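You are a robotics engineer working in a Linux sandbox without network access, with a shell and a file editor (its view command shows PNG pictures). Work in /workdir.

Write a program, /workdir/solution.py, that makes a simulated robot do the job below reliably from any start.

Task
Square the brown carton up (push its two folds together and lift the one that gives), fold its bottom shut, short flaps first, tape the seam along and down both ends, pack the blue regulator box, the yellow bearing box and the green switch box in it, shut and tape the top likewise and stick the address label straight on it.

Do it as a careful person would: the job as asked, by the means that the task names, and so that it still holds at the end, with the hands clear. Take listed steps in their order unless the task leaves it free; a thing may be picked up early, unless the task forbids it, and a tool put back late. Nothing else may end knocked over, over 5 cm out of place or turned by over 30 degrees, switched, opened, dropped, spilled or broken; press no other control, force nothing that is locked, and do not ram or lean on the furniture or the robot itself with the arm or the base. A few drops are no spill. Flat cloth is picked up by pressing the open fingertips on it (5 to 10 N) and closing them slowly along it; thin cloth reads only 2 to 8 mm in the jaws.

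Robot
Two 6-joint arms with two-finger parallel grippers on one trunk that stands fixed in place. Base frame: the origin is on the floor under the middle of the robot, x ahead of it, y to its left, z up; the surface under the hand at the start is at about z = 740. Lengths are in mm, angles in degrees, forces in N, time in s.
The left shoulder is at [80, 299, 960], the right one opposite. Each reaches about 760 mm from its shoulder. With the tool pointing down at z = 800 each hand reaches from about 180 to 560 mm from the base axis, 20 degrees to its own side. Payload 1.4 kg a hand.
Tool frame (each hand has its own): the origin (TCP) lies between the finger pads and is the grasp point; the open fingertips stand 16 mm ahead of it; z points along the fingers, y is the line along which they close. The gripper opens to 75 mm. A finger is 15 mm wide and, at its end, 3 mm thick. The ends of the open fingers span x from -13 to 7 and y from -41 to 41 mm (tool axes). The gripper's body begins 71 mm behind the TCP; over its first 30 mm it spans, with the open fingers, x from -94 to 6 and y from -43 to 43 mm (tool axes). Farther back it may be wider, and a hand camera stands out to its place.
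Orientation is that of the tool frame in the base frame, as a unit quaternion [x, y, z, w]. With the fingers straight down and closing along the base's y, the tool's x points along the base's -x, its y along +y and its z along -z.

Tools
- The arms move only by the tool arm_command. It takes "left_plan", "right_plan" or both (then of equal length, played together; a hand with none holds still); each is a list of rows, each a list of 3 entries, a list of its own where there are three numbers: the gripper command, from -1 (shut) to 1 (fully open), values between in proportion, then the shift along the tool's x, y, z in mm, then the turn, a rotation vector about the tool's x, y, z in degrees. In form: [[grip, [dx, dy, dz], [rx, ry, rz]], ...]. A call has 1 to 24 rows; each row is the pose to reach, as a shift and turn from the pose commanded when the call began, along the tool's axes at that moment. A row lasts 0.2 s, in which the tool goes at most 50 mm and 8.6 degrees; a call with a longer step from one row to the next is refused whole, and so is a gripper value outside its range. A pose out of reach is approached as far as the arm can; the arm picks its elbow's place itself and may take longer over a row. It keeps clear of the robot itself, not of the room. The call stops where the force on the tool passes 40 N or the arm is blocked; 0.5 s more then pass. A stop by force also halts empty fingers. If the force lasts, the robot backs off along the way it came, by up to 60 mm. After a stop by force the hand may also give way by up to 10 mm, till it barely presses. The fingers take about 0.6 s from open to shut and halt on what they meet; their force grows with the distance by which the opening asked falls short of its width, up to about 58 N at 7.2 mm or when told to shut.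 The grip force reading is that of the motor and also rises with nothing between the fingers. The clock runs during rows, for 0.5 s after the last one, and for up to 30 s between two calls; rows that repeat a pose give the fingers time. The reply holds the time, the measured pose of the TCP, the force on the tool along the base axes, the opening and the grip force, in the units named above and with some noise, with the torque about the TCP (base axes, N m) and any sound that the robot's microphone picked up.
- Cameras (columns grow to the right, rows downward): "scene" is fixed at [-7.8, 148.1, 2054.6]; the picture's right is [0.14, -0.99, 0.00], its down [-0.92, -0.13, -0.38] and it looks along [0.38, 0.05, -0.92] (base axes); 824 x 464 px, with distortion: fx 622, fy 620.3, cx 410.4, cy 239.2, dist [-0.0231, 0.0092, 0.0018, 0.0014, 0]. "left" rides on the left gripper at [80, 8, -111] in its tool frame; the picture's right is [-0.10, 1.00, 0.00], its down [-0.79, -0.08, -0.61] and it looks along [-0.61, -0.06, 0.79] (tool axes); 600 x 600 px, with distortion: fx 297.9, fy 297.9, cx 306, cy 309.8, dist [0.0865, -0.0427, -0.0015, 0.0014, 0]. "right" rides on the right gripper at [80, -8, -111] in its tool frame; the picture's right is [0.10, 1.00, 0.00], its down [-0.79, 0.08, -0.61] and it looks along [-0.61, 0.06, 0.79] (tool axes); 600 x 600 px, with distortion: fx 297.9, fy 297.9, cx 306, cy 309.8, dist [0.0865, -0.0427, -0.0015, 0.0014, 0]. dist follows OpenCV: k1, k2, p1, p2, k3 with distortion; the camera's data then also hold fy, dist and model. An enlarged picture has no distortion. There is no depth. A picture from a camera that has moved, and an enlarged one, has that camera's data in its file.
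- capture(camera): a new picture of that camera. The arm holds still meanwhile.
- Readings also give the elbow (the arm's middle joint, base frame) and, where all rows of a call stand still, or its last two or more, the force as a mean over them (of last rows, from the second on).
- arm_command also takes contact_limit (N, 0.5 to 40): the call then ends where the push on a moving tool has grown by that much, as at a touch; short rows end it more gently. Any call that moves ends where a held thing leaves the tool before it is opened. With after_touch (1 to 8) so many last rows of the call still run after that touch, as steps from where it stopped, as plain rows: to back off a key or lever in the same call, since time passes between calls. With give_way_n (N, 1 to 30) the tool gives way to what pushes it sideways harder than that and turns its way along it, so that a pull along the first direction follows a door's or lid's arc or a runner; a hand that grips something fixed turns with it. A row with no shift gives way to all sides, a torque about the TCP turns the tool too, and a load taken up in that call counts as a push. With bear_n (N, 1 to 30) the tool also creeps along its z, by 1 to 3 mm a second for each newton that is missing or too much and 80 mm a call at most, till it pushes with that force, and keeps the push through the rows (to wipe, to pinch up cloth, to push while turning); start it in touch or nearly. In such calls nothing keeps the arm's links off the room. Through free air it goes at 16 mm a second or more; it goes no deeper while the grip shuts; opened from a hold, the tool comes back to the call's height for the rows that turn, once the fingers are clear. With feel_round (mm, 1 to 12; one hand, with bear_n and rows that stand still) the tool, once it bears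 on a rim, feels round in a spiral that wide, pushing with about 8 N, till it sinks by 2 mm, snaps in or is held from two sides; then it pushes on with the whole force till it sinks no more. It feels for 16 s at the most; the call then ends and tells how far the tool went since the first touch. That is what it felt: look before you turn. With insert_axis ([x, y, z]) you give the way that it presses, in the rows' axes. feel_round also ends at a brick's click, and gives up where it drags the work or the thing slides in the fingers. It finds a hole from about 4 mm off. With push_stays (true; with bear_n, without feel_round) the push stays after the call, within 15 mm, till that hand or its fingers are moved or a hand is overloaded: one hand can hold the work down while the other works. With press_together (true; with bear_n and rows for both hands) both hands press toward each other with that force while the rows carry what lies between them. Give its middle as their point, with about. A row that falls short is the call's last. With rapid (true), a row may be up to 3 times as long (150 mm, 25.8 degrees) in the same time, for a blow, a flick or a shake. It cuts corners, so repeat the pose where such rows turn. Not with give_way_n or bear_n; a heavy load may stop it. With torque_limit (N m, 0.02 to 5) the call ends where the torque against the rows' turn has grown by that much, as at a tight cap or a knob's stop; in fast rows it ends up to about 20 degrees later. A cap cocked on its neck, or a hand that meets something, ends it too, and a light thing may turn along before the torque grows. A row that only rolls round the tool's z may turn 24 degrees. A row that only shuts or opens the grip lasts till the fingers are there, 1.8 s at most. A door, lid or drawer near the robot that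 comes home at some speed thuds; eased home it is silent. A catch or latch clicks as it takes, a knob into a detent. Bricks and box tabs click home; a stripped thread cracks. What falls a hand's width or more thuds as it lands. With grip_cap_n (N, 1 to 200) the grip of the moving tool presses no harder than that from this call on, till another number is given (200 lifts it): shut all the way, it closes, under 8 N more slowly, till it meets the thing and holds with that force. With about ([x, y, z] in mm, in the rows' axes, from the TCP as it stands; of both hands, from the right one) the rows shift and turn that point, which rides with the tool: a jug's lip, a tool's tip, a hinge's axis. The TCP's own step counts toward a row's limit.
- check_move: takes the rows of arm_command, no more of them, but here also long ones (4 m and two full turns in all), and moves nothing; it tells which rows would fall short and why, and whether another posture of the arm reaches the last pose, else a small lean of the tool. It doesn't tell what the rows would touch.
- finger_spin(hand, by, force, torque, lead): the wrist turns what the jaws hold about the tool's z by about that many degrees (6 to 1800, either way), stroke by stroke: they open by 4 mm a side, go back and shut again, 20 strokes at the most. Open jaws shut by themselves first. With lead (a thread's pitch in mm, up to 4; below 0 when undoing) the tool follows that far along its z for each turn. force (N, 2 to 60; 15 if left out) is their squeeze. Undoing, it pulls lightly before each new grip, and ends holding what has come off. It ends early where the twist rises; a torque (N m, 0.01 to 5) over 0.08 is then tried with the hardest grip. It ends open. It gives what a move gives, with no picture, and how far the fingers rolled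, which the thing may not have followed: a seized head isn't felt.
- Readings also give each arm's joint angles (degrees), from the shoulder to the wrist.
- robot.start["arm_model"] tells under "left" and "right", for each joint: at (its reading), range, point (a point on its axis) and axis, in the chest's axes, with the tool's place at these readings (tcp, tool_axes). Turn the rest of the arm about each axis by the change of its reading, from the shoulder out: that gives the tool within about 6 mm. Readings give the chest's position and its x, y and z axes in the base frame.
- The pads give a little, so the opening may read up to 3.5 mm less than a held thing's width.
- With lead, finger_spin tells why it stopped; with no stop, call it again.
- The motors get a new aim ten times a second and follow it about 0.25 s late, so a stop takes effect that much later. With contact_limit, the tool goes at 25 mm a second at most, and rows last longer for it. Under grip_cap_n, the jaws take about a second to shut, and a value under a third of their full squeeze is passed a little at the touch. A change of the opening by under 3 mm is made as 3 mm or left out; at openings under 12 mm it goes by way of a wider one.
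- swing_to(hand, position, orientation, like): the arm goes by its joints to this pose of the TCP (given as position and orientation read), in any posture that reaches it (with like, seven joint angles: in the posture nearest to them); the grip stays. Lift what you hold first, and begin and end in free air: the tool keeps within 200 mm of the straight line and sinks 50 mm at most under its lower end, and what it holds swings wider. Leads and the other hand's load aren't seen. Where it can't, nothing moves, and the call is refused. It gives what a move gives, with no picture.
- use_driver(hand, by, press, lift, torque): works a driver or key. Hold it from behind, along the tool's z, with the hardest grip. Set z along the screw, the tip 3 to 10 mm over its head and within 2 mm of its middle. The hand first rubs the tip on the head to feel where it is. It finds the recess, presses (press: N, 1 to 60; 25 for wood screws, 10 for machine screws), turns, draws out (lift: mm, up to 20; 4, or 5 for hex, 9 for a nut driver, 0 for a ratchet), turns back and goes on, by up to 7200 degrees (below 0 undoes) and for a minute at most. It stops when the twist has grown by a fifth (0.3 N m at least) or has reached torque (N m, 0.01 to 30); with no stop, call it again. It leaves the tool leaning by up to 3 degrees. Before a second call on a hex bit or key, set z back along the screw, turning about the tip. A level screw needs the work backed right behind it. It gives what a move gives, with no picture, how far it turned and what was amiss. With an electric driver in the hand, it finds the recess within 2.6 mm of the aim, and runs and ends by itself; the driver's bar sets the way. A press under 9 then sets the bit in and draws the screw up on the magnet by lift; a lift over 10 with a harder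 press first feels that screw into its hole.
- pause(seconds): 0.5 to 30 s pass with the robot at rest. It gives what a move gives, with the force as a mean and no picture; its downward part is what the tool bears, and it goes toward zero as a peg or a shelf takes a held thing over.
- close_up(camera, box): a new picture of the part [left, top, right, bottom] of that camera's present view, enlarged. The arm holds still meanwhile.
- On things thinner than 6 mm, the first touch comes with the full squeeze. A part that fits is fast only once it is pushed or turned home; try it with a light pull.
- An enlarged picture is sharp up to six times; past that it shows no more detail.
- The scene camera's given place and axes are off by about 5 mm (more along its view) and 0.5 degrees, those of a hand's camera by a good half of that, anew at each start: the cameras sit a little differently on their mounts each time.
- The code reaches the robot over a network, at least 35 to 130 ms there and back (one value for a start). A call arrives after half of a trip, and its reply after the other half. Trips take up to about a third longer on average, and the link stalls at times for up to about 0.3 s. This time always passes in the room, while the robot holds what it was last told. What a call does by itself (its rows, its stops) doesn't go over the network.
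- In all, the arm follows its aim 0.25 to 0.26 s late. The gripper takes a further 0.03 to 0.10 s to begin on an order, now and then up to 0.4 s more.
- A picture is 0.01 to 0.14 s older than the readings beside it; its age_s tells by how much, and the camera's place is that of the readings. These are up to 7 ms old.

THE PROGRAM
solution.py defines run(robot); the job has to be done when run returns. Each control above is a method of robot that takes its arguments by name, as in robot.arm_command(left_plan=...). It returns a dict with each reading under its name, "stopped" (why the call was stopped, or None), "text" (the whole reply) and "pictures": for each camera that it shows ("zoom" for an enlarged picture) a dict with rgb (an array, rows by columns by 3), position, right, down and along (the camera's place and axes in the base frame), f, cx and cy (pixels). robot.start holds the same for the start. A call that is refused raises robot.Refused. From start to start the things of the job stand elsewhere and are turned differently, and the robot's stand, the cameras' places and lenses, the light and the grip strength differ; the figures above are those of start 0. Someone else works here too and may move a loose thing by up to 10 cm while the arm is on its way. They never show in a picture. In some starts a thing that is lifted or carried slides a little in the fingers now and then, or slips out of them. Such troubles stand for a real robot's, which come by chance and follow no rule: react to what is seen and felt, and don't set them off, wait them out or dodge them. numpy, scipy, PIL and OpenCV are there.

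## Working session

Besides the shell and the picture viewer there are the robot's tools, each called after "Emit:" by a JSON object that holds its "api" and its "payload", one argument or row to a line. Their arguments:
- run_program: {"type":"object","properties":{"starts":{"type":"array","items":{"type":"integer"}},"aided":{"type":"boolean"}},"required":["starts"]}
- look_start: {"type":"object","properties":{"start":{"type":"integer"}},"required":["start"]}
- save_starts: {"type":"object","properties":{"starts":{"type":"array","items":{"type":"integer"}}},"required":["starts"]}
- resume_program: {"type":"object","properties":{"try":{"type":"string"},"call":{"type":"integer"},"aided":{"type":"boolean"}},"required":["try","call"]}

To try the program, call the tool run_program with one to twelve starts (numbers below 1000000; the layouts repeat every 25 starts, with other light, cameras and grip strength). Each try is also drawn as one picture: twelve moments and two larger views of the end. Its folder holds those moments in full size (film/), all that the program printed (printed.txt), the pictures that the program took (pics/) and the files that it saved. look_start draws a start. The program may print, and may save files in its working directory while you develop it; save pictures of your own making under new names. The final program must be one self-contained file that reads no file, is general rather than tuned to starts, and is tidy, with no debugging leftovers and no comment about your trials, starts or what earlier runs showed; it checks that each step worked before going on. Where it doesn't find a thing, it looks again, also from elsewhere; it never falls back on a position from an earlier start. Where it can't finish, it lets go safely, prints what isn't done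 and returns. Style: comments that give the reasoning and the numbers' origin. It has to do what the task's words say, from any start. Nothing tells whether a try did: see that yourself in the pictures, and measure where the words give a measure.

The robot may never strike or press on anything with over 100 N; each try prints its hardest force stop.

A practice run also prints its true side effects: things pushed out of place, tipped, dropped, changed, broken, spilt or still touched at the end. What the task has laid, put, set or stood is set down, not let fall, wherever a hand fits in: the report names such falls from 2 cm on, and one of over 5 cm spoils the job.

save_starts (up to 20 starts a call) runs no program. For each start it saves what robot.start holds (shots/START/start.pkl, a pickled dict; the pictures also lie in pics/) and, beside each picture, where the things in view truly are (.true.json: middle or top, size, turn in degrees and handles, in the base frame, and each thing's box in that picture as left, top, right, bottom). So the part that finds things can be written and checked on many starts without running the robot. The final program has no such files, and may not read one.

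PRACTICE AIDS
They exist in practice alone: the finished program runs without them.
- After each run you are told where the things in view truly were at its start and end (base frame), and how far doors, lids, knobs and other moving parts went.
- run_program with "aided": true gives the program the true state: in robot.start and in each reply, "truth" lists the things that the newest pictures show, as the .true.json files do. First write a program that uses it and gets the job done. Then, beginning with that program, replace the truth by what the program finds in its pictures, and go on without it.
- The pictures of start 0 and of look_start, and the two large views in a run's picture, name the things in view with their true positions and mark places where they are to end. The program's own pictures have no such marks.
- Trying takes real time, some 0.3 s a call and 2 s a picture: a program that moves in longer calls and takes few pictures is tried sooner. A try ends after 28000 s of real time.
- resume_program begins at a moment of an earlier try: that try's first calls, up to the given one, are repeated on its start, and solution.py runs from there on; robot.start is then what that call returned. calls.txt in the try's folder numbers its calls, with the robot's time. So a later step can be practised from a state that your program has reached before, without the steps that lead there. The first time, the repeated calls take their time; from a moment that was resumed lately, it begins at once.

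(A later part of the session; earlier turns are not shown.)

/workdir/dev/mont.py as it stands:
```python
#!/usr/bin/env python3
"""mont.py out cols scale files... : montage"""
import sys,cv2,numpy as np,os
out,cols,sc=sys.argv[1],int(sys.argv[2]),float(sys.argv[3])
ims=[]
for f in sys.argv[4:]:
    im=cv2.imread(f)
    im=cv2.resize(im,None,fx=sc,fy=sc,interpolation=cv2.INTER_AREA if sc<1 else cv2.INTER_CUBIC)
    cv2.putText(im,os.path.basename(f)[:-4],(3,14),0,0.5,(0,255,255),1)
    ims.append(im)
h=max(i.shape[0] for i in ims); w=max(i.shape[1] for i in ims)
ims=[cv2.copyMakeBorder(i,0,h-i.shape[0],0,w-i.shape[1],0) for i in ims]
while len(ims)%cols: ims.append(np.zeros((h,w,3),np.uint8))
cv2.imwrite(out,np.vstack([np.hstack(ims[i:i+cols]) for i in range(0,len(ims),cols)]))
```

```bash
cd /workdir; cat dev/steps.py
```

```text
from lab import *
TZ0=740.; FWD=rot(Y,-20)@DOWN
def sind(a): return np.sin(np.radians(a))
def cosd(a): return np.cos(np.radians(a))
def press(side,T,f,d=(-3,0,16)): return loaded(side,T,(at(T,d),-np.asarray(f,float)))
def held(G,H,*loads): return loaded('right',G@H,(at(G,(20,0,0)),-4.7*Z),*loads)
def park_gun(s):
    g=s.T['red tape gun']; G=pose(g['centre'],rot(Z,g['yaw'])); s.v['gun0']=G; H=grasp(0,-58,-3); up=pose((0,0,60))
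    s.go(right=up@G@H,gr=0.2); settle(s,'right',G@H,1); s.fingers(gr=-1)
    G2=pose((430,-470,769),rot(Z,-90))
    s.go(right=[held(pose((0,0,30))@G,H),held(pose((0,0,30))@G2,H),held(G2,H),G2@H],v=120); s.fingers(gr=0.2); s.go(right=up@up@G2@H)
    s.v['park']=G2
def flat_pose(s):
    t=s.T['inside']; R=rot(Z,t['yaw']+90); return pose(np.r_[t['top'][:2],TZ0]+R@[45,0,0],R)
def drag(s,F,F2):
    pts={'left':(0,35,11),'right':(0,-170,14)}; Rs={'left':rot(X,-15)@DOWN,'right':rot(X,15)@DOWN}
    def P(F,dz,f): return {k:press(k,tip(at(F,pts[k])+dz*Z,F[:3,:3]@Rs[k]),-f*Z) for k in SIDES}
    s.go(**P(F,70,0),gl=-1,gr=-1); s.go(**P(F,0,5),v=70); s.show('on')
    s.go(**P(F2,0,5),v=60,w=15); s.show('dragged'); s.go(**P(F2,70,0))
def vpose(F,th,de,g=15):
    """right hand astride the right fold at wall angle th, pointing de below level"""
    r=np.array([-120-170*cosd(th),2+170*sind(th)+(8 if th<10 else 0)*(1-th/10)]); n=np.array([sind(de),cosd(de)]); m=np.array([-sind(th),-cosd(th)]); t=3
    A=[[0,1],m if th>de else -n]; b=[r[1]+t-g*n[1],(t+m@r+g*m@n) if th>de else (t-n@r-g)]
    c=np.linalg.solve(A,b); return F@tip((0,c[0],c[1]),rot(X,90-de)@FWD)
def peek(s,tag,sides=('right',)):
    s.show(tag,sides); s.call('capture',camera='scene'); s.carton()
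def square(s,F):
    Rf=F[:3,:3]
    L=lambda a=45,dy=0,dz=0: F@tip((0,127+dy,dz),rot(X,-a)@DOWN)
    Lp=lambda P,a=45: press('left',L(a),Rf@(-.7*P*Y-6*Z))
    R=lambda dy,dz,a=8: F@tip((0,-290+dy,dz+2),rot(X,a)@FWD)
    s.go(left=[L(dz=70),L(dz=18)],right=[R(-22,70),R(-22,18)],gr=-1,gl=-1); s.go(left=L(dz=-16),right=R(-22,-6),v=30)
    s.go(right=[R(-22,-2),R(12,-2)],v=30)
    def lifted(h,P):
        d=unit([0,410,-h]); return dict(right=press('right',R(410*(1-d[1])+2,h),Rf@(P*d),d=(-3,0,10)),left=Lp(P))
    s.go(**lifted(40,5),v=40); s.go(**lifted(80,6),v=40)
    for P in (10,13,16,20):
        s.go(**lifted(80,P),v=30); peek(s,f'P{P}')
        if s.T['left wall']['now']>10: break
    def arc(th,P):
        c=np.array([0,170*(1-cosd(th)),170*sind(th)]); d=unit([0,410-c[1],-c[2]])
        return press('right',R(c[1]+2,c[2]-np.interp(th,[30,80],[0,14]),np.interp(th,[30,80],[8,-8])),Rf@(P*d),d=(-3,0,10))
    for ths in ([40,55],[70,85],[95,105]):
        s.go(right=[arc(t,5) for t in ths],left=Lp(4,50),v=50); peek(s,f'{ths[-1]}')
    s.go(right=[arc(t,0) for t in (90,75,60,45,35)]+[R(-5,150)],v=80); peek(s,'rest')
    s.mark('opened')
def overfold(s,F,th0):
    Rf=F[:3,:3]
    def force(th): return np.interp(th,[0,30,60,90,130],[4,4,5,3,0])*Y-np.interp(th,[0,30,60,90,120,150],[0,1,3,6,4,3])*Z
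    def V(th,f=1): return press('right',vpose(F,th,np.interp(th,[90,150],[64,77]),30),f*Rf@force(th))
    s.go(right=pose((0,-20,35))@V(th0,0),gr=0.6); s.go(right=[pose((0,-15,0))@V(th0,0),V(th0,0),V(th0+5,1)],v=50)
    s.go(right=[V(t) for t in np.linspace(th0+10,95,5)],v=50); peek(s,'V95')
    L=lambda a=45,dy=0,dz=0: F@tip((0,127+dy,dz),rot(X,-a)@DOWN)
    s.go(left=[L(50,25,10),L(30,130,130)])
    return V
def sq_hand(side,beta,psi):
    sg=1 if side=='right' else -1
    return rot(Y,psi)@frame([0,sg*sind(beta),-cosd(beta)],[0,sg*cosd(beta),sind(beta)])
def squeeze(K,psi,gap,f,beta=55,dz=0):
    out={}
    for k,sg in (('left',-1),('right',1)):
        T=pose((0,0,dz))@K@tip((0,-sg*(123.5+gap),0),sq_hand(k,beta,psi),(7,0,16))
        out[k]=press(k,T,K[:3,1]*sg*f,(7,0,16))
    return out
def both(L): return {k:[d[k] for d in L] for k in SIDES}
def pinch(K,a,r=60,side='left'):
    d=K[:3,:3]@rot(Y,a)@-X
    return pose(at(K,(-51,0,86.5))+r*d,frame(-d,(1 if side=='left' else -1)*K[:3,1]))
def body(s,tag="",full=False):
    c={t['name'].replace('brown carton ',''):t for t in s.r.get('truth',[])}
    s.p('     body',tag,*[f"{k[:7]}{c[k]['centre']}{c[k].get('tilt','')}/{c[k].get('yaw','')}" for k in (("brown carton","back wall","left wall","right wall") if full else ("brown carton",)) if k in c],' '.join(f"{''.join(w[0] for w in k.split())}={t['now']:.0f}" for k,t in sorted(c.items(),key=lambda kt:kt[0].split()[::-1]) if 'now' in t))
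def rolled(E,yaw,t,h=136):
    R=rot(Z,yaw)@rot(Y,t); return pose(np.asarray(E,float)-R@[h,0,-88],R)
def short_pose(S,side,a,r=62,beta=None,flat=-1):
    sg=1 if side=='right' else -1
    if beta is None: beta=np.interp(a,[0,90,135],[50,35,25])
    p=np.array([0,-sg*(121.5-r*sind(a)+3*cosd(a)),-4+r*cosd(a)+3*sind(a)])
    return S@tip(p,frame([0,sg*sind(beta),-cosd(beta)],flat*np.array([0,sg*cosd(beta),sind(beta)])),(-13*flat*-1*np.interp(a,[30,70],[1,0])+7*np.interp(a,[30,70],[0,1]),0,16))
def short_pose(S,side,a,r=62):
    sg=1 if side=='right' else -1
    beta=np.interp(a,[0,90,135],[50,35,25]); pit=np.interp(a,[0,90],[-25,-5]) if side=='right' else 0
    p=np.array([0,-sg*(121.5-r*sind(a)+2*cosd(a)),-4+r*cosd(a)+2*sind(a)])
    return S@tip(p,rot(Y,pit)@frame([0,sg*sind(beta),-cosd(beta)],-np.array([0,sg*cosd(beta),sind(beta)])),(np.interp(a,[10,60],[-13,7]),0,16))
def eye(s,tag='',sides=SIDES):
    s.show(tag,sides); s.call('capture',camera='scene'); body(s)
def stand(s,K,c,yaw,off=35):
    y0=np.degrees(np.arctan2(K[1,0],K[0,0])); E0=at(K,(136,0,-88)); E1=np.r_[c,740]-88*rot(Z,yaw)@X; O=pose((off,0,0))
    R=pinch(K,25)[:3,:3]; T0=pose(at(K,(-136,0,86.5))+R@[0,0,15]+[0,0,8],R)@O
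    s.go(left=[pose((330,200,1030),rot(Y,-30)@DOWN),pose((-35,0,15))@T0],gl=1); s.go(left=T0,v=60)
    s.go(left=pinch(rolled(E0,y0,5),20)@O,gl=-1,v=50,hold=3); s.show('shut',('left',))
    s.go(left=[pinch(rolled(E0+(E1-E0)*u+dz*Z,y0+(yaw-y0)*u*u,t),a)@O for u,dz,t,a in ((.1,0,20,18),(.35,5,35,15),(.6,12,45,10),(1,12,50,8))],v=80)
    s.go(left=[pinch(rolled(E1-dz*Z,yaw,t),a)@O for dz,t,a in ((5,50,8),(5,62,-2))],v=40); eye(s,'62',('left',))
    def caged(t,g):
        Kt=rolled(E1,yaw,t); R=pinch(rolled(E1,yaw,60),0)[:3,:3]
        return pose(at(Kt,(-136,0,86.5))+R@[off,0,25]+g*rot(Z,yaw)@rot(Y,60)@-Z,R)
    s.go(left=caged(63,0),gl=0,hold=2); s.go(left=[caged(t,15) for t in (70,80,90)],v=50); eye(s,'90',('left',))
    s.go(left=caged(90,0),gl=1,hold=2); s.go(left=[s.cmd['left']@pose((0,0,-55)),pose((340,260,1030),rot(Y,-30)@DOWN)])
def standing(s):
    """frame of the top plane from the truth"""
    s.call('capture',camera='scene'); t=s.T['inside']; body(s)
    return pose(np.r_[t['top'][:2],t['top'][2]+6],rot(Z,t['yaw']+90))
def edge_pose(side,c,n,a,f=0,up=0,yaw=0,L=85):
    """c: crease centre, n: inward; closed finger's outer face on the flap's edge"""
    beta=min(80,160-a); e=lambda r: c+r*(sind(a)*n+cosd(a)*Z); u=-sind(beta+15)*n+cosd(beta+15)*Z
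    w=np.interp(a,[45,85],[0,1]); p=(1-w)*(e(L)-22*u)+w*e(70)+(3+up)*Z
    z=sind(beta)*n-cosd(beta)*Z; x=np.cross(n,Z); x=x if x[0]<0 else -x
    return press(side,tip(p,rot(Z,yaw)@frame(z,x)),-f*Z)
def walls(s):
    s.call('capture',camera='scene'); body(s); T=s.T; out={}
    for k in SIDES:
        t=T[k+' bottom flap']; n=np.cross(t['axis'],Z); n[2]=0; out[k]=(np.array(t['pivot']),unit(n))
    for k in ('front','back'):
        t=T[k+' bottom flap']; n=np.cross(t['axis'],Z); n[2]=0; out[k]=(np.array(t['pivot']),unit(n))
    return out
def flat_hand(n,beta,yaw=0):
    return rot(Z,yaw)@frame(sind(beta)*n-cosd(beta)*Z,-cosd(beta)*n-sind(beta)*Z)
def short_path(side,c,n,a,f=0,up=0,face=False,yaw=0,L=85):
    e=lambda r: c+r*(sind(a)*n+cosd(a)*Z)+(up+1.5)*Z
    if face:
        R=flat_hand(n,np.interp(a,[90,140],[55,32]),yaw); p=e(62); F=f*(cosd(a)*n-sind(a)*Z)*.5-f*.5*Z
    else:
        R=flat_hand(n,np.interp(a,[0,40,90],[78,78,65]),yaw); p=e(L)+np.interp(a,[0,90],[20,14])*R[:,2]; F=-f*Z
    return press(side,tip(p,R,(7,0,16)),F)
def fold_short(s,W,peak=140):
    sp=lambda a,f=0,up=0,face=False:{k:short_path(k,*W[k],a,f,up,face,yaw=(20 if k=='left' else -20)*(0 if face else np.interp(a,[30,90],[1,.3]))) for k in SIDES}
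    s.jgo(**sp(0,0,40),gl=-1,gr=-1); s.go(**both([sp(0,0,-5),sp(0,4,0)]),v=30)
    s.go(**both([sp(a,4) for a in range(10,91,10)]),v=50); eye(s,'90')
    s.go(**both([sp(88,1,0,True)]+[sp(a,6,0,True) for a in np.linspace(90,peak,6)]),v=40); eye(s,'peak')
    s.call('pause',seconds=7); eye(s,'held')
    s.go(**both([sp(a,0,5,True) for a in np.linspace(peak,70,5)]+[sp(0,0,40)]),v=100); eye(s,'rest')
def near_path(side,c,n,a,f=0,up=0,yaw=0): return short_path(side,c,n,a,f,up,False,yaw,83)
def far_path(side,c,n,a,f=0,up=0,yaw=0):
    R=flat_hand(-n,np.interp(a,[0,60],[55,45]),yaw); p=c+83*(sind(a)*n+cosd(a)*Z)+(up+1.5)*Z+np.interp(a,[0,90],[22,10])*R[:,2]
    return press(side,tip(p,R,(7,0,16)),-f*Z)
def ramp_pose(side,c,n,a,f=0,up=0,beta=None,pit=0,r=64,fh=0):
    """closed finger, sloping back toward the flap; tip on the flap's outer face"""
    if beta is None: beta=np.interp(a,[0,90,140],[0,32,25])
    R=flat_hand(n,beta); m=np.cross(n,Z); m=m if m[1]*0+m[0]>0 else -m
    R=rot(np.cross(Z,m),-pit)@R
    d=sind(a)*n+cosd(a)*Z; out=-cosd(a)*n+sind(a)*Z
    lean=max(0,40-beta-a); p=c+r*d+(1.5+(85-r)*np.tan(np.radians(lean)))*out+up*Z
    return press(side,tip(p,R,(np.interp(a+beta,[80,100],[-13,7]),0,16)),-f*Z+fh*n)
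def fold_short(s,W,peak=140,a0=0):
    def sp(a,f=0,up=0): return {k:ramp_pose(k,*W[k],a,f,up,pit=np.interp(a,[0,90,140],[28,15,10]),fh=f*np.interp(a,[0,45,90,135],[0,.3,0,-.3])) for k in SIDES}
    s.jgo(**sp(a0,0,45),gl=-1,gr=-1); s.go(**both([sp(a0,0,0),sp(a0,3,0)]),v=30); eye(s,'on')
    for aa in ((15,30,45),(60,75,90),(105,120,130,peak)):
        if aa[-1]>a0: s.go(**both([sp(a,np.interp(a,[0,45,90,135],[3,6,8,9])) for a in aa if a>a0]),v=40); eye(s,f'{aa[-1]}')
    for i in range(3): s.call('pause',seconds=3); eye(s,'held')
    s.snap('held',centre=s.v['S'][:3,3],size=450)
    s.go(**both([sp(a,0,3) for a in np.linspace(peak,70,5)]+[sp(45,0,40)]),v=100); eye(s,'rest'); s.call('pause',seconds=5); eye(s,'rest')
def face_pose(side,c,n,a,f=0,up=0,r=72,pit=None,beta=None,rad=0):
    if beta is None: beta=np.interp(a,[0,90,140],[45,38,30])
    if pit is None: pit=np.interp(a,[0,90,140],[25,15,10]) if side=='right' else 0
    R=flat_hand(n,beta); m=np.cross(n,Z); m=m if m[0]>0 else -m
    R=rot(np.cross(Z,m),-pit)@R
    d=sind(a)*n+cosd(a)*Z; out=-cosd(a)*n+sind(a)*Z
    return press(side,tip(c+r*d+1.5*out+up*Z,R,(np.interp(a+beta,[70,110],[-13,7]),0,16)),-f*out-rad*d)
def polar(s,k,c,n):
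    p=at(s.read(k),(-3,0,16))-c; return np.array([np.hypot(p@n,p[2]),np.degrees(np.arctan2(p@n,p[2])),p@np.cross(n,Z)])
def fold_short(s,W,peak=150):
    def sp(a,f=0,up=0): return {k:face_pose(k,*W[k],a,f,up,rad=f*np.interp(a,[30,70],[.25,0])) for k in SIDES}
    s.jgo(**sp(-20),gl=-1,gr=-1)
    for aa in ((-5,15,30,45),(60,75,90),(105,120),(135,),(peak,)):
        s.go(**both([sp(a,max(0,np.interp(a,[0,45,90,135],[1,5,8,10]))) for a in aa]),v=40); eye(s,f'{aa[-1]}'); s.p('      ',*[polar(s,k,*W[k]) for k in SIDES])
        if abs(s.T['left wall']['now']-90)>20: return
    s.snap('held',centre=s.v['S'][:3,3],size=450)
    for T in (3,10,30):
        s.call('pause',seconds=T); eye(s,f'held {T}')
        s.go(**both([sp(a,0,3) for a in np.linspace(peak,60,5)]),v=100); eye(s,'rest'); s.call('pause',seconds=3); eye(s,'rest')
        if T<30: s.go(**both([sp(a,np.interp(a,[70,135],[0,10])) for a in np.linspace(70,peak,5)]),v=60)
    s.go(**sp(45,0,40))
def sweep(side,c,n,a,f=1,up=0,yaw=0,L=85,k=.40,N=4):
    d=sind(a)*n+cosd(a)*Z; out=-cosd(a)*n+sind(a)*Z
    R=flat_hand(n,np.interp(a,[0,45,90,112,135],[78,72,60,50,36]),yaw); e=c+L*d+up*Z+1.5*out*min(1,a/45)
    return press(side,tip(e+np.interp(a,[0,90],[20,14])*R[:,2],R,(7,0,16)),f*(-k*np.radians(a)/.085*out-N*max(0,cosd(a))*d),(7,0,0))
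def fold_short(s,W,peak=150):
    def sp(a,f=1,up=0): return {k:sweep(k,*W[k],a,f,up,(20 if k=='left' else -20)*np.interp(a,[30,90],[1,.3])) for k in SIDES}
    s.jgo(**sp(0,0,40),gl=-1,gr=-1); s.go(**both([sp(0,0,-5),sp(0)]),v=30)
    for aa in ((10,20,30,45),(60,75,90),(105,120),(135,),(peak,)):
        s.go(**both([sp(a) for a in aa]),v=50); eye(s,f'{aa[-1]}'); s.p('      ',*[polar(s,k,*W[k]) for k in SIDES])
        if abs(s.T['left wall']['now']-90)>20: return
    s.snap('held',centre=s.v['S'][:3,3],size=450)
    for T in (3,10,30):
        s.call('pause',seconds=T); eye(s,f'held {T}')
        s.go(**both([sp(a,0,3) for a in np.linspace(peak,60,5)]),v=100); eye(s,'rest'); s.call('pause',seconds=3); eye(s,'rest')
        if T<30: s.go(**both([sp(a,np.interp(a,[70,135],[0,1])) for a in np.linspace(70,peak,5)]),v=60)
    s.go(**sp(45,0,40))
def hook(side,c,n,a,f=1,up=0,yaw=0,L=85,k=.55,N=4):
    d=sind(a)*n+cosd(a)*Z; out=-cosd(a)*n+sind(a)*Z
    R=flat_hand(-n,np.interp(a,[0,60],[55,45]),yaw); e=c+L*d+up*Z+1.5*out*min(1,a/45)
    return press(side,tip(e+np.interp(a,[0,90],[22,10])*R[:,2],R,(7,0,16)),f*(-k*np.radians(a)/.085*out-N*max(0,cosd(a))*d),(7,0,0))
def crease(a,k): return k*np.radians(min(a,11+.36*(a-11)))/.085
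def edge_force(n,a,k):
    """vertical up to 90 deg, then square to the flap"""
    a=max(a,1)
    return -crease(a,k)/sind(a)*Z if a<=90 else crease(a,k)*(cosd(a)*n-sind(a)*Z)
def sweep(side,c,n,a,f=1,up=0,yaw=0,k=.72,back=False):
    e=c+85*(sind(a)*n+cosd(a)*Z)+up*Z+1.5*(-cosd(a)*n+sind(a)*Z)*min(1,a/45)
    R=flat_hand(-n,np.interp(a,[0,40,90],[68,62,52]),yaw) if back else flat_hand(n,np.interp(a,[0,45,90,112,135,150],[78,72,60,50,34,22]),yaw)
    s0=np.interp(a,[0,90],[20,14])
    return press(side,tip(e+s0*R[:,2],R,(7,0,16)),f*edge_force(n,a,k),(7,0,16-s0))
def top(s,end='bottom'):
    """frame on the outer face of the shut flaps: y along the seam to the left"""
    s.call('capture',camera='scene'); body(s); T=s.T; a,b=[np.array(T[f'{k} {end} flap']['pivot']) for k in ('front','back')]
    y=np.array(T[f'front {end} flap']['axis'],float); y[2]=0; y=unit(y)*np.sign(y[1]); return pose((a+b)/2+1.5*Z,frame(Z,y=y))
def take_gun(s,H=None):
    g=s.T['red tape gun']; G=pose(g['centre'],rot(Z,g['yaw'])); H=grasp(1,-34,-5) if H is None else H
    s.jgo(right=pose((0,0,70))@G@H,gr=0.2); settle(s,'right',G@H,1); s.fingers(gr=-1); s.show('grip',['right'])
    s.go(right=held(pose((0,0,120))@G,H),v=100); s.v['H']=H
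def gun_at(s,S,u,h,lam,f=(0,0),x=0,b=-3.5):
    """roller's axis at u along the seam, h above the top; f: force on the roller along the seam and up"""
    t=S[:3,1]; p=at(S,(x,u,h)); G=pose(p,rot(t,b))@gunpose(np.zeros(3),t,lam)
    return held(G,s.v['H'],(p,f[0]*t+f[1]*Z))
def roller(s,S):
    G=s.read('right')@inv(s.v['H']); L=inv(S)@G; return np.r_[at(L,ROLLER),np.degrees(np.arctan2(-L[1,0],-L[2,0])),np.degrees(np.arcsin(L[2,2])),np.degrees(np.arcsin(L[1,2]))]
def holder(S,u,h,f=0,lean=15,fx=0,fy=0):
    R=S[:3,:3]@rot(X,-lean)@frame(-Z,-Y)
    return press('left',tip(at(S,(0,u,h)),R,(0,0,16)),S[:3,:3]@[fx,fy,-f],(0,0,16))
def jaw(mm): return mm/37.5-1
def holder(S,u,h,f=0,lean=15,fx=0,fy=0,x=0):
    R=S[:3,:3]@rot(X,-lean)@frame(-Z,Y)
    return press('left',tip(at(S,(x,u,h)),R,(0,0,16)),S[:3,:3]@[fx,fy,-f],(0,0,16))
def ltip(s,S): return at(inv(S)@s.read('left'),(0,0,16))
def drop_gun(s,G2=None):
    G2=s.v['park'] if G2 is None else G2; H=s.v['H']
    s.jgo(right=held(pose((0,0,110))@G2,H)); s.go(right=[held(pose((0,0,25))@G2,H)]); s.go(right=[held(G2,H),G2@H],v=60); s.fingers(gr=0.2); s.go(right=pose((0,0,100))@G2@H)
def ends(s,S):
    for k,sg in (('left',1),('right',-1)):
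        s.jgo(**{k:look(k,at(S,(-30,sg*290,30)),at(S,(0,sg*123,-35)))},**{'g'+k[0]:1}); c=s.snap('end_'+k,k); p=project(c,at(S,(0,sg*123,-35)))
        s.snap('zoom_'+k,k,box=[int(p[0]-110),int(p[1]-110),int(p[0]+110),int(p[1]+110)])
def clamp(K,gap,f,psi=0,beta=55,dz=0):
    """K: frame on the axis between the two closed tips, y to the left"""
    out={}
    for k,sg in (('left',-1),('right',1)):
        T=pose((0,0,dz))@K@tip((0,-sg*(123.5+gap),0),sq_hand(k,beta,psi),(7,0,16))
        out[k]=press(k,T,K[:3,1]*sg*f,(7,0,16))
    return out
def slide(s,K,K2):
    s.jgo(**clamp(K,35,0,dz=90),gl=-1,gr=-1); s.go(**clamp(K,25,0)); s.go(**both([clamp(K,0,0),clamp(K,0,3.5)]),v=50); s.show('clamped')
    s.go(**clamp(K2,0,3.5),v=80,w=20); s.show('slid'); s.go(**clamp(K2,25,0),v=80); s.go(**clamp(K2,35,0,dz=110))
def hold_shut(s,S):
    s.jgo(left=holder(S,80,90),gl=1); settle(s,'left',holder(S,80,65,x=4),1); s.go(left=holder(S,80,45,x=4),v=60); eye(s,'on',['left']); s.p(ltip(s,S))
    for h,f,o in ((30,4,70),(20,10,55),(8,16,36),(0,18,30)): s.go(left=holder(S,80,h,f,x=3),gl=jaw(o),v=60)
    eye(s,'shut',['left']); s.p(ltip(s,S))
def gun_true(s):
    s.call('capture',camera='scene'); g=s.T['red tape gun']; G=s.read('right')@inv(s.v['H']); d=np.array(g['centre'])-G[:3,3]; s.p('gun true-read',d); return d
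def clamp(K,gap,f,psi=-35,beta=40,dz=0,fz=0):
    """K: frame on the axis between the two closed tips, y to the left"""
    out={}
    for k,sg in (('left',-1),('right',1)):
        d=(-3,3*sg,16); T=pose((0,0,dz))@K@tip((0,-sg*(123.5+gap),0),rot(Y,psi)@rot(X,sg*beta)@DOWN,d)
        out[k]=press(k,T,K[:3,1]*sg*f+fz*Z,d)
    return out
def holder(S,u,h,f=0,lean=None,fx=0,fy=0,x=0):
    if lean is None: lean=np.interp(h,[0,90],[20,32])
    R=S[:3,:3]@rot(X,-lean)@frame(-Z,Y)
    return press('left',tip(at(S,(x,u,h)),R,(-5,0,16)),S[:3,:3]@[fx,fy,-f],(-5,0,16))
def clamp(K,gap,f,psi=None,beta=25,dz=0,fz=0,half=123.5):
    out={}; yaw=np.degrees(np.arctan2(K[1,0],K[0,0]))
    for k,sg in (('left',-1),('right',1)):
        p=np.interp(sg*yaw,[-50,0,50],[-8,-30,-50]) if psi is None else psi
        d=(-3,3*sg,16); T=pose((0,0,dz))@K@tip((0,-sg*(half+gap),0),rot(Y,p)@rot(X,sg*beta)@DOWN,d)
        out[k]=press(k,T,K[:3,1]*sg*f+fz*Z,d)
    return out
def slide(s,K,K2,half=123.5,f=3.5):
    c=lambda K,gap,f,dz=0: clamp(K,gap,f,dz=dz,half=half)
    s.jgo(**c(K,25,0,75),gl=-1,gr=-1); s.go(**c(K,20,0)); s.go(**both([c(K,0,0),c(K,0,f)]),v=50); s.show('clamped')
    s.go(**both([c(blend(K,K2,t),0,f) for t in np.linspace(0,1,10)[1:]]),v=100,w=30); s.show('slid'); s.go(**c(K2,20,0),v=80); s.go(**c(K2,25,0,75))
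def gstep(s,S,tag,L,v=40,pic=False):
    s.go(right=[gun_at(s,S,*a) for a in L],v=v); s.show(tag,['right']); s.p('      roller',roller(s,S))
    if pic: s.snap(tag,centre=at(S,(0,0,-20)),size=360); body(s)
def fix_H(s):
    d=gun_true(s); s.v['H']=pose(-(s.read('right')@inv(s.v['H']))[:3,:3].T@d)@s.v['H']
def stroke(s,S,end='bottom',F=4.5):
    step=lambda *a: gstep(s,S,*a)
    step('near',[(-160,-65,-12)],80)
    step('touch',[(-135,-65,-12),(-135,-65,-12,(-F,0))],30)
    step('up',[(-135,-15,-12,(-F,0))],40)
    step('over',[(-134,0,-10,(-F*.7,1)),(-125,10,-5,(-1,4)),(-105,11,0,(0,6)),(-30,11,5,(0,6))],40)
    s.go(left=[holder(S,80,0,0),holder(S,100,50,0)],v=60)
    s.jgo(left=pose((330,420,1000),rot(Z,20)@FWD)); S=top(s,end)
    step('end',[(105,11,5,(0,6))],60)
    step('edge',[(140,11,5,(0,3))],40)
    for f in (2,5,8): step('cut',[(142,-12,5,(0,f))],40)
    step('off',[(145,40,5),(0,70,0)],80,True)
def stroke(s,S,end='bottom',F=4.5,hold=True):
    step=lambda *a: gstep(s,S,*a)
    step('near',[(-160,-65,-12)],80)
    step('touch',[(-135,-65,-12),(-135,-65,-12,(-F,0))],30)
    step('up',[(-135,-5,-12,(-F,-1.5)),(-135,14,-12,(-F*.8,-1.5))],40)
    s.check(roller(s,S)[2]>2)
    step('over',[(-112,14,-8,(-1,0)),(-105,11,-5,(0,6)),(-30,11,5,(0,6))],40)
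    s.check(roller(s,S)[1]>-60)
    s.go(left=[holder(S,80,0,0),holder(S,100,50,0)],v=60)
    s.jgo(left=pose((330,420,1000),rot(Z,20)@FWD)); S=top(s,end)
    step('end',[(105,11,5,(0,6))],60); s.mark('end')
    step('edge',[(140,11,5,(0,3))],40)
    for f in (2,5,8): step('cut',[(142,-12,5,(0,f))],40)
    step('off',[(145,40,5),(0,70,0)],80,True)
def tiltinfo(s,tag):
    s.show(tag); s.call('capture',camera='scene'); c={t['name'].replace('brown carton ',''):t for t in s.r.get('truth',[])}
    s.p('      ',*[f"{k[:9]}{np.array(c[k]['centre'])}" for k in ('brown carton','back wall','left wall','left top flap','left bottom flap') if k in c],' '.join(f"{''.join(w[0] for w in k.split())}={t['now']:.0f}" for k,t in sorted(c.items()) if 'now' in t and 'top' in k))
def flip(s,S,f=5,beta=40):
    B=pose(np.r_[S[:2,3],740],S[:3,:3])
    def c(x,z,gap=0,f=f,w=0,psi=-35,dz=0): return clamp(B@pose((x,0,z)),gap,f,psi=psi,beta=beta,dz=dz,fz=w)
    s.jgo(**c(-62,105,30,0,dz=120),gl=-1,gr=-1); s.go(**c(-62,105,20,0))
    for k in SIDES: settle(s,k,c(-62,105,8,0)[k],1)
    s.go(**both([c(-62,105,0,0),c(-62,105)]),v=50); tiltinfo(s,'clamped')
    for x,z,w in ((-62,150,.5),(-62,185,.8),(-62,200,.9)):
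        s.go(**c(x,z,w=w),v=60); tiltinfo(s,f'z{z}')
    s.snap('hang',centre=at(B,(0,0,100)),size=420)
    for x,z,w in ((-62,170,0),(-20,165,-.5),(20,150,-.5),(50,120,-.5),(62,83,0)):
        s.go(**c(x,z,w=w),v=60); tiltinfo(s,f'x{x}')
    s.snap('down',centre=at(B,(0,0,100)),size=420)
    s.go(**c(62,83,25,0),v=80); s.go(**c(62,83,40,0,dz=130))
def sync(s,k,T=None):
    T=s.cmd[k] if T is None else T; t=s.r['t']
    r=s.call('swing_to',hand=k,position=T[:3,3].tolist(),orientation=Rot.from_matrix(T[:3,:3]).as_quat().tolist(),like=s.r[k+'_joint angles']); s.cmd[k]=T
    s.p('   sync',k,round(s.r['t']-t,1),r['stopped'],r['text'][:100].replace('\n',' / ')); s.show('synced',[k])
def flip(s,S,f=4.5,beta=40):
    B=pose(np.r_[S[:2,3],740],S[:3,:3])
    def c(x,z,gap=0,f=f,w=0,psi=-30,dz=0): return clamp(B@pose((x,0,z)),gap,f,psi=psi,beta=beta,dz=dz,fz=w)
    s.jgo(**c(-52,125,30,0,dz=100),gl=-1,gr=-1); s.go(**c(-52,125,15,0))
    s.go(**both([c(-52,125,0,0),c(-52,125)]),v=50); tiltinfo(s,'clamped')
    for x,z,w in ((-52,170,.5),(-40,188,.5),(10,185,.5),(40,165,.5),(35,140,0)):
        s.go(**c(x,z,w=w),v=60); tiltinfo(s,f'{x},{z}')
    s.go(**c(35,140,15,0),v=80); s.go(**c(1,97,15,0)); tiltinfo(s,'lying')
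    s.go(**both([c(1,97,0,0),c(1,97)]),v=50); tiltinfo(s,'clamped')
    for x,z,w in ((1,122,.5),(10,137,.5),(45,132,.5),(55,115,.5),(40,97,0),(9,97,0)):
        s.go(**c(x,z,w=w),v=60); tiltinfo(s,f'{x},{z}')
    s.go(**c(9,97,25,0),v=80); s.go(**c(9,97,40,0,dz=130))
def flip(s,S,f=4.5,beta=40):
    B=pose(np.r_[S[:2,3],740],S[:3,:3])
    def c(x,z,psi,gap=0,f=f,w=0,dz=0): return clamp(B@pose((x,0,z)),gap,f,psi=psi,beta=beta,dz=dz,fz=w)
    s.jgo(**c(-52,125,-45,30,0,dz=100),gl=-1,gr=-1); s.go(**c(-52,125,-48,15,0))
    s.go(**both([c(-52,125,-48,0,0),c(-52,125,-48)]),v=50); tiltinfo(s,'clamped')
    for x,z,psi,w in ((-55,180,-25,.8),(-55,205,-12,1.2),(-20,180,-12,.8),(5,160,-12,.5),(5,138,-12,0)):
        s.go(**c(x,z,psi,w=w),v=60); tiltinfo(s,f'{x},{z}')
    s.go(**c(5,138,-12,15,0),v=80); s.go(**c(-29,90,-45,15,0)); tiltinfo(s,'lying')
    s.go(**both([c(-29,90,-45,0,0),c(-29,90,-45)]),v=50); tiltinfo(s,'clamped')
    for x,z,psi,w in ((-29,125,-22,.8),(-29,150,-8,1.2),(0,132,-8,.8),(30,113,-8,.5),(40,95,-8,0),(2,95,-8,0)):
        s.go(**c(x,z,psi,w=w),v=60); tiltinfo(s,f'{x},{z}')
    s.go(**c(2,95,-8,25,0),v=80); s.go(**c(2,95,-20,40,0,dz=130))
def tiltinfo(s,tag):
    s.call('capture',camera='scene'); c={t['name'].replace('brown carton ',''):t for t in s.r.get('truth',[])}
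    try:
        a,b=np.array(c['brown carton']['centre']),np.array(c['back wall']['centre']); m=(a+b)/2; d=unit(a-b); d=d if d[2]<-.1 or (abs(d[2])<=.1 and (d[0]>0)==(m[2]>820)) else -d
        t=np.degrees(np.arctan2(-d[2],d[0])); y=s.v['B'][:3,1]; u=np.cross(d,y)
        P=[at(s.read(k),(-3,0,16))-m for k in SIDES]
        s.p(s.n,tag,'angle',round(t),'centre',m,'P',*[np.array([p@d,p@u+137]) for p in P],'tipz',[round(at(s.read(k),(-3,0,16))[2]-740) for k in SIDES],' '.join(f"{''.join(w[0] for w in k.split())}={t['now']:.0f}" for k,t in sorted(c.items()) if 'now' in t and 'top' in k and abs(t['now'])>2))
    except KeyError: s.p(s.n,tag,'hidden')
def flip(s,S,f=10,beta=40):
    B=pose(np.r_[S[:2,3],740],S[:3,:3]); s.v['B']=B
    def c(x,z,psi,gap=0,f=f,w=0,dz=0): return clamp(B@pose((x,0,z)),gap,f,psi=psi,beta=beta,dz=dz,fz=w)
    s.jgo(**c(-45,135,-45,30,0,dz=100),gl=-1,gr=-1); s.go(**c(-45,135,-48,15,0))
    s.go(**both([c(-45,135,-48,0,0),c(-45,135,-48,0,3),c(-45,135,-48)]),v=50); tiltinfo(s,'clamped')
    for x,z,psi,w in ((-45,180,-25,.8),(-45,208,-12,1.2),(-45,208,-12,1.2),(-20,180,-12,.8),(5,160,-12,.5),(5,133,-12,0)):
        s.go(**c(x,z,psi,w=w),v=60); tiltinfo(s,f'{x},{z}')
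    s.go(**c(5,133,-12,15,0),v=80); s.go(**c(-34,90,-45,15,0)); tiltinfo(s,'lying')
    s.go(**both([c(-34,90,-45,0,0),c(-34,90,-45,0,3),c(-34,90,-45)]),v=50); tiltinfo(s,'clamped')
    for x,z,psi,w in ((-34,125,-22,.8),(-34,145,0,1.2),(-34,145,0,1.2),(0,128,0,.8),(30,110,0,.5),(40,92,0,0),(2,92,-8,0)):
        s.go(**c(x,z,psi,w=w),v=60); tiltinfo(s,f'{x},{z}')
    s.go(**c(2,92,-8,25,0),v=80); s.go(**c(2,95,-20,40,0,dz=130))
def flip(s,S,f=10,beta=40,test=0):
    B=pose(np.r_[S[:2,3],740],S[:3,:3]); s.v['B']=B
    def c(x,z,psi,gap=0,f=f,w=0,dz=0): return clamp(B@pose((x,0,z)),gap,f,psi=psi,beta=beta,dz=dz,fz=w)
    s.jgo(**c(-45,135,-45,30,0,dz=100),gl=-1,gr=-1); s.go(**c(-45,135,-48,15,0))
    s.go(**both([c(-45,135,-48,0,0),c(-45,135,-48,0,3),c(-45,135,-48)]),v=50); tiltinfo(s,'clamped')
    for x,z,psi,w in ((-45,180,-25,.8),(-45,208,-12,1.2),(-20,180,-12,.8),(5,160,-12,.5),(5,135,-12,0)):
        s.go(**c(x,z,psi,w=w),v=60); tiltinfo(s,f'{x},{z}')
    s.go(**c(5,133,-12,15,0),v=80)
    for i in range(test):
        p0,p1=((-45,-22),(-30,-30))[i%2]
        s.go(**c(-34,90,p0,15,0)); s.go(**both([c(-34,90,p0,0,0),c(-34,90,p0,0,3),c(-34,90,p0)]),v=50); tiltinfo(s,f'clamped {p0}')
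        s.go(**c(-34,122,p1,w=.8),v=60); tiltinfo(s,'up'); s.go(**c(-34,88,p0),v=60); tiltinfo(s,'down'); s.go(**c(-34,90,p0,15,0))
    s.go(**c(-34,90,-45,15,0)); s.go(**both([c(-34,90,-45,0,0),c(-34,90,-45,0,3),c(-34,90,-45)]),v=50); tiltinfo(s,'clamped')
    for x,z,psi,w in ((-34,125,-22,.8),(-34,150,0,1.2),(0,132,0,.8),(30,110,0,.5),(40,92,0,0),(2,92,-8,0)):
        s.go(**c(x,z,psi,w=w),v=60); tiltinfo(s,f'{x},{z}')
    s.go(**c(2,92,-8,25,0),v=80); s.go(**c(2,95,-20,40,0,dz=130))
```

```bash
cd /workdir; cat solution.py; cat dev/last.sh; cat dev/t_cal.py; cat dev/t_cal2.py; ls runs | tail -60 | tr '\n' ' '; du -sh runs; df -h /workdir
```

```text
import sys; sys.path.insert(0,'/workdir/dev')
from steps import *
def run(robot):
    s=Lab(robot)
    s.jgo(right=pose((400,-300,1000),FWD),left=pose((330,300,1030),FWD))
    s.snap('sheet',box=[325,20,525,170]); s.snap('feeder',box=[490,125,600,215])
    s.jgo(right=look('right',(600,-260,880),(660,-60,810))); c=s.snap('side','right'); p=project(c,(680,-60,805)); s.snap('sidez','right',box=[int(p[0]-130),int(p[1]-130),int(p[0]+130),int(p[1]+130)])
#!/bin/bash
# last.sh [cols scale]: log and montage of the newest run
rm -f /workdir/tmp/m.png; d=$(ls -d /workdir/runs/* | tail -1); echo $d; cat $d/log.txt | sed "s# .bf=-\?0?\?##g; s# .tf=-\?0?\?##g" | cut -c1-300; tail -5 $d/printed.txt
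ls $d/s[0-9]*.png >/dev/null 2>&1 && /workdir/dev/mont.py /workdir/tmp/m.png ${1:-3} ${2:-0.6} $d/s[0-9]*.png
from lab import *
from scipy.optimize import least_squares
from scipy.ndimage import map_coordinates,gaussian_filter
import sys
d=pickle.load(open('/workdir/runs/008_start0/s002_carton.pkl','rb'))
pts={'Ltop':(266,736,746),'Ltop2':(576,776,752),'Btop':(590,772,753),'Btop2':(1038,832,753),'Bw':(1036,988,753),'Bw2':(1024,1183,753),'Bb':(1005,1350,753),'Bb2':(523,1281,753),'Lb':(510,1270,752),'Lb2':(178,1225,747),'Fb':(177,1234,743),'Lw':(199,1061,747),'Lw2':(231,884,747)}
for k,(u,v,z) in pts.items(): print(k,on_plane(d['cam'],(u/1.5,(v-690)/1.5),z),end='; ')
print()
def brown(im):
    f=gaussian_filter(im.astype(float),(.7,.7,0))+3
    return (f[...,0]-f[...,2])/(f.sum(-1))
def outline(C):
    # x along tube, y along length, relative to the front wall's middle
    E=[((137,-287,13.5),(137,-53,13.5)),((137,-287,13.5),(53,-287,13.5)),((-53,-287,13.5),(-137,-287,13.5)),((-45,-290,13.5),(45,-290,13.5)),((-137,-287,13.5),(-137,-53,13.5)),
       ((137,-40,3.5),(137,117,3.5)),((-137,-40,3.5),(-137,117,3.5)),((133,117,7.5),(50,117,7.5)),((-133,117,7.5),(-50,117,7.5))]
    P,N=[],[]
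    for a,b in E:
        a,b=np.array(a,float),np.array(b,float); n=np.cross(unit(b-a),Z); n*=np.sign(n@((a+b)/2-[0,-85,0]))
        for t in np.linspace(.08,.92,int(np.linalg.norm(b-a)/8)): P.append(a+(b-a)*t); N.append(n)
    return at(C,P),np.array(N)@C[:3,:3].T
def moved(cam,x):
    R=Rot.from_rotvec(np.radians(x[3:])).as_matrix()
    return dict(cam,position=cam['position']+x[:3],**{k:R@cam[k] for k in('right','down','along')})
def fit(cam,im,C,prior=(15,6)):
    B=brown(im); G=im.astype(float).mean(-1); P,N=outline(C); x=np.zeros(6)
    for rng in (45,25,12,6,4):
        c=moved(cam,x); u=project(c,P); n=project(c,P+N)-u; t=project(c,P+np.cross(N,Z))-u; t/=np.linalg.norm(t,axis=1)[:,None]; n=n-(n*t).sum(1)[:,None]*t; n/=np.linalg.norm(n,axis=1)[:,None]
        s=np.arange(-rng-3,rng+3.1,.5); S=u[:,None]+n[:,None]*s[None,:,None]
        b=map_coordinates(B,[S[...,1],S[...,0]],order=1,cval=np.nan); g=map_coordinates(G,[S[...,1],S[...,0]],order=1)
        sc=np.nan_to_num(b[:,:-12]-b[:,12:],nan=-1); sc[(g[:,12:]<55)|(b[:,:-12]<.09)|(b[:,:-12]>.26)]=-1
        i=sc.argmax(1); ok=sc.max(1)>.07; k=np.arange(len(i))
        off=np.zeros(len(i))
        for j in k[ok]:
            w=b[j,i[j]:i[j]+13]; w=(w-w[-1])/(w[0]-w[-1]); off[j]=s[i[j]]+.5*(np.clip(w,0,1).sum()-.5)
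        Q=u+n*off[:,None]
        if ok.sum()<20: return None
        f=lambda x: np.r_[((project(moved(cam,x),P[ok])-Q[ok])*n[ok]).sum(1),x[:3]/prior[0],x[3:]/prior[1]]
        r=least_squares(f,x,loss='cauchy',f_scale=max(rng/8,.7)); x=r.x
    return x,ok.sum(),np.median(np.abs(r.fun)),np.sqrt(np.diag(np.linalg.inv(r.jac.T@r.jac))),(at(inv(C),P[ok]),Q[ok],n[ok],cam,C,r.jac.T@r.jac)
if __name__=='__main__':
  out=[]
  for run,C in (('008_start0',pose((455,175,740))),('008_start11',pose((449,219,740),rot(Z,17)))):
    for f in sorted(glob.glob(f'/workdir/runs/{run}/s*_cal.pkl')):
        d=pickle.load(open(f,'rb')); im=cv2.imread(f[:-3]+'png')[...,::-1]; cam=d['cam']
        side=min(SIDES,key=lambda k:np.linalg.norm(cam['position']-d['r'][k+'_position']))
        r=fit(cam,im,C)
        if r is None: print('none'); continue
        x,n,e,sd,Q=r; T=pose(d['r'][side+'_position'],Rot.from_quat(d['r'][side+'_orientation']).as_matrix())
        R=Rot.from_rotvec(np.radians(x[3:])).as_matrix(); Tt=pose(cam['position']+x[:3]+R@(T[:3,3]-cam['position']),R@T[:3,:3])
        q=np.delete(d['r'][side+'_joint angles'],2); dq=ik(side,Tt)-ik(side,T) if ik(side,Tt) is not None else None
        print(run[-2:],side[0],n,f'{e:.1f}',f'sd{sd[:3].max():.1f}','dTCP',Tt[:3,3]-T[:3,3],'rtool',T[:3,:3].T@x[3:],'dq',dq,'q',np.round(q).astype(int))
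        out.append((run,side,q,T,Tt,sd,d['r'][side+'_ft_force'],n,e,Q))
  pickle.dump(out,open('/workdir/tmp/cal.pkl','wb'))
from lab import *
from scipy.optimize import least_squares
out=pickle.load(open('/workdir/tmp/cal.pkl','rb'))
def X6(x): return pose(x[:3],Rot.from_rotvec(np.radians(x[3:6])).as_matrix())
def camT(c): return pose(c['position'],np.column_stack([c['right'],c['down'],c['along']]))
def withT(c,T): return dict(c,position=T[:3,3],right=T[:3,0],down=T[:3,1],along=T[:3,2])
def grav(side,q):
    def U(q):
        T,S,E,P,W=fk(side,q,True); return 9.81e-3*(1.3*(S[2]+E[2])/2+1.0*(E[2]+P[2])/2+.45*P[2]+.4*W[2]+.65*at(T,(-40,0,-100))[2])
    return np.array([(U(q+np.eye(6)[i]*.1)-U(q))/np.radians(.1) for i in range(6)])
for run in ('008_start0','008_start11'):
  for side in SIDES:
    D=[o for o in out if o[0]==run and o[1]==side]
    G=[grav(side,o[2]) for o in D]
    from kin import fk
    TAU=[]
    for o in D:
        J=np.array([(fk(side,o[2]+np.eye(6)[i]*.1)[:3,3]-fk(side,o[2])[:3,3])/np.radians(.1)/1000 for i in range(6)]); TAU.append(J@o[6])
    for name,sig in (('toolrot',[0]*6+[3,3,3,5,5,5]+[0]*6+[0]*6+[0]*3),('joint',[4]*6+[2,2,2,.3,.3,.3]+[0]*6+[0]*6+[0]*3),('joint+tool',[4]*6+[5,5,5,4,4,4]+[0]*6+[0]*6+[0]*3),('joint+sag',[4]*6+[2,2,2,.3,.3,.3]+[0,.5,.5,1,1,1]+[0]*6+[0]*3),('j+t+sag',[4]*6+[5,5,5,4,4,4]+[0,.5,.5,1,1,1]+[0]*6+[0]*3),('j+t+sag+gain',[4]*6+[5,5,5,4,4,4]+[0,.5,.5,1,1,1]+[2]*6+[0]*3),('j+t+sag+fr',[4]*6+[5,5,5,4,4,4]+[0,.5,.5,1,1,1]+[0]*6+[1]*3)):
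        sig=np.array(sig+[.5,.5,.5,.1,.1,.3]+[2,2],float); act=sig>0
        def res(y,per=False):
            x=np.zeros(len(sig)); x[act]=y*sig[act]; R=[]
            for o,g,tau in zip(D,G,TAU):
                P,Q,n,cam,C,H=o[-1]; q=o[2]; T=o[3]; dq=x[:6]-x[12:18]*g+x[18:24]*np.radians(q-[20,10,90,60,80,0])+np.r_[x[24:27]*tau[:3],0,0,0]
                Tt=fk(side,q+dq)@inv(fk(side,q))@T@X6(x[6:12]); c=withT(cam,Tt@inv(T)@camT(cam))
                P=P.copy(); P[:,0]+=np.sign(P[:,0])*x[33]*(np.abs(P[:,0])>130); P[:,1]=(P[:,1]+85)*(1+x[34]/205)-85
                R.append(((project(c,at(C@X6(x[27:33]),P))-Q)*n).sum(1))
            if per: return R,x
            return np.r_[np.concatenate(R)/3,y]
        r=least_squares(res,np.zeros(act.sum()),loss='soft_l1'); R,x=res(r.x,True)
        print(run[-2:],side[0],f'{name:13s} med {np.median(np.abs(np.concatenate(R))):.2f}','dq',x[:6],'tool',x[6:12],'sag',np.round(x[13:18]*10),'gain',x[18:24] if sig[18] else x[24:27] if sig[24] else '',x[33:])
002_start1 004_start0 005_start0 006_start0 007_start0 008_start0 008_start11 009_start0 010_start0 011_start0 012_start0 013_start0 014_start0 015_start0 016_start0 017_start0 018_start0 019_start0 020_start0 021_start0 022_start0 023_start0 024_start0 025_start0 026_start0 027_start0 028_start0 029_start0 030_start0 031_start0 032_start0 033_start0 034_start0 035_start0 036_start0 037_start0 038_start0 039_start0 040_start0 041_start0 042_start0 043_start0 044_start0 045_start0 046_start0 047_start0 048_start0 049_start0 050_start0 051_start0 052_start0 052_start3 052_start7 053_start0 054_start0 055_start0 056_start0 057_start0 698M	runs
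Filesystem      Size  Used Avail Use% Mounted on
/dev/vda        252G  2.2G   79G   3% /
```

View /workdir/start0/pics/000_scene.png

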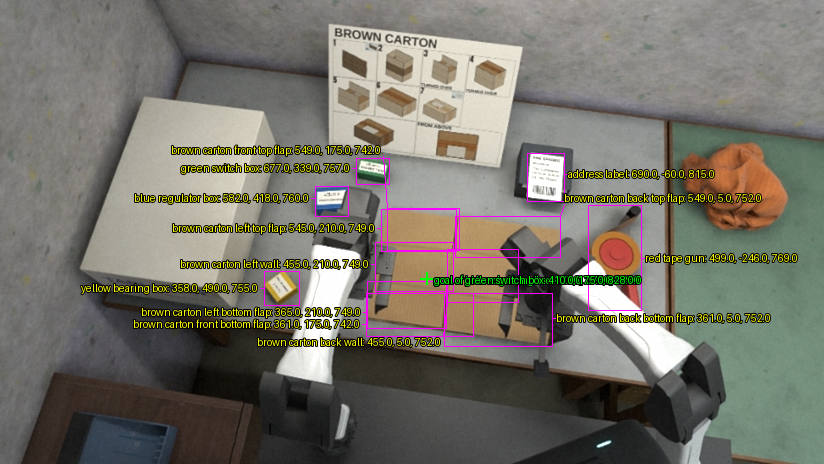

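```bash
cd /workdir; cat shots/0/pics/*scene.true.json | python3 -c "
import json,sys
d=json.load(sys.stdin)
for t in (d if isinstance(d,list) else d.get('things',d)): print(t)
"; ls shots/0/pics; ls runs/056_start0 | head -50
```

```text
{'name': 'blue regulator box', 'centre': [582.0, 418.0, 760.0], 'size': [75.0, 55.0, 40.0], 'yaw': 102.0, 'tilt': 0, 'foot_top_z': [740.0, 780.0], 'box': [315, 186, 348, 216]}
{'name': 'brown carton inside', 'top': [410.0, 175.0, 828.0], 'size': [228.0, 158.0], 'yaw': -90.0}
{'name': 'yellow bearing box', 'centre': [358.0, 490.0, 755.0], 'size': [52.0, 52.0, 30.0], 'yaw': -133.0, 'tilt': 0, 'foot_top_z': [740.0, 770.0], 'box': [264, 271, 299, 305]}
{'name': 'green switch box', 'centre': [677.0, 339.0, 757.0], 'size': [70.0, 40.0, 34.0], 'yaw': 87.0, 'tilt': 0, 'foot_top_z': [740.0, 774.0], 'box': [356, 158, 389, 184]}
{'name': 'address label', 'centre': [690.0, -60.0, 815.0], 'size': [76.0, 114.0, 0.0], 'yaw': -90.0, 'tilt': 0, 'foot_top_z': [814.0, 816.0], 'box': [527, 153, 564, 201]}
{'name': 'brown carton back bottom flap', 'centre': [361.0, 5.0, 752.0], 'handles': [[326.0, -34.0, 752.0]], 'moves': 'turns', 'axis': [0.0, -1.0, 0.0], 'pivot': [404.0, 5.0, 752.0], 'now': 0.0, 'shut_open': [90.0, 0.0], 'box': [444, 293, 552, 346]}
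{'name': 'brown carton back wall', 'centre': [455.0, 5.0, 752.0], 'moves': 'turns', 'axis': [-1.0, 0.0, 0.0], 'pivot': [455.0, -115.0, 750.0], 'now': 178.0, 'shut_open': [90.0, 0.0], 'box': [447, 249, 518, 302]}
{'name': 'brown carton left bottom flap', 'centre': [365.0, 210.0, 749.0], 'handles': [[330.0, 183.0, 750.0]], 'moves': 'turns', 'axis': [0.0, -1.0, 0.03], 'pivot': [408.0, 210.0, 749.0], 'now': 0.0, 'shut_open': [90.0, 0.0], 'box': [367, 281, 446, 328]}
{'name': 'brown carton front bottom flap', 'centre': [361.0, 175.0, 742.0], 'handles': [[326.0, 214.0, 742.0]], 'moves': 'turns', 'axis': [0.0, 1.0, 0.0], 'pivot': [404.0, 175.0, 742.0], 'now': 0.0, 'shut_open': [90.0, 0.0], 'box': [366, 293, 473, 336]}
{'name': 'brown carton left wall', 'centre': [455.0, 210.0, 749.0], 'moves': 'turns', 'axis': [-1.0, 0.0, 0.0], 'pivot': [455.0, 125.0, 750.0], 'now': 2.0, 'shut_open': [90.0, 0.0], 'box': [375, 242, 453, 291]}
{'name': 'brown carton back top flap', 'centre': [549.0, 5.0, 752.0], 'handles': [[584.0, 5.0, 752.0]], 'moves': 'turns', 'axis': [0.0, 1.0, 0.0], 'pivot': [506.0, 5.0, 752.0], 'now': 0.0, 'shut_open': [90.0, 0.0], 'box': [455, 216, 560, 257]}
{'name': 'red tape gun', 'centre': [499.0, -246.0, 769.0], 'size': [307.0, 125.0, 58.0], 'yaw': 10.0, 'tilt': 0, 'foot_top_z': [740.0, 798.0], 'handles': [[410.0, -279.0, 769.0]], 'box': [588, 205, 641, 310]}
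{'name': 'brown carton left top flap', 'centre': [545.0, 210.0, 749.0], 'handles': [[580.0, 210.0, 749.0]], 'moves': 'turns', 'axis': [0.0, 1.0, -0.03], 'pivot': [502.0, 210.0, 749.0], 'now': 0.0, 'shut_open': [90.0, 0.0], 'box': [381, 209, 456, 251]}
{'name': 'brown carton front top flap', 'centre': [549.0, 175.0, 742.0], 'handles': [[584.0, 175.0, 742.0]], 'moves': 'turns', 'axis': [0.0, -1.0, 0.0], 'pivot': [506.0, 175.0, 742.0], 'now': 0.0, 'shut_open': [90.0, 0.0], 'box': [387, 208, 459, 250]}
000_left.json
000_left.png
000_left.true.json
000_right.json
000_right.png
000_right.true.json
000_scene.json
000_scene.png
000_scene.true.json
calls.txt
film
film.png
hist.pkl
log.txt
pics
printed.txt
solution.py
states.pkl
```

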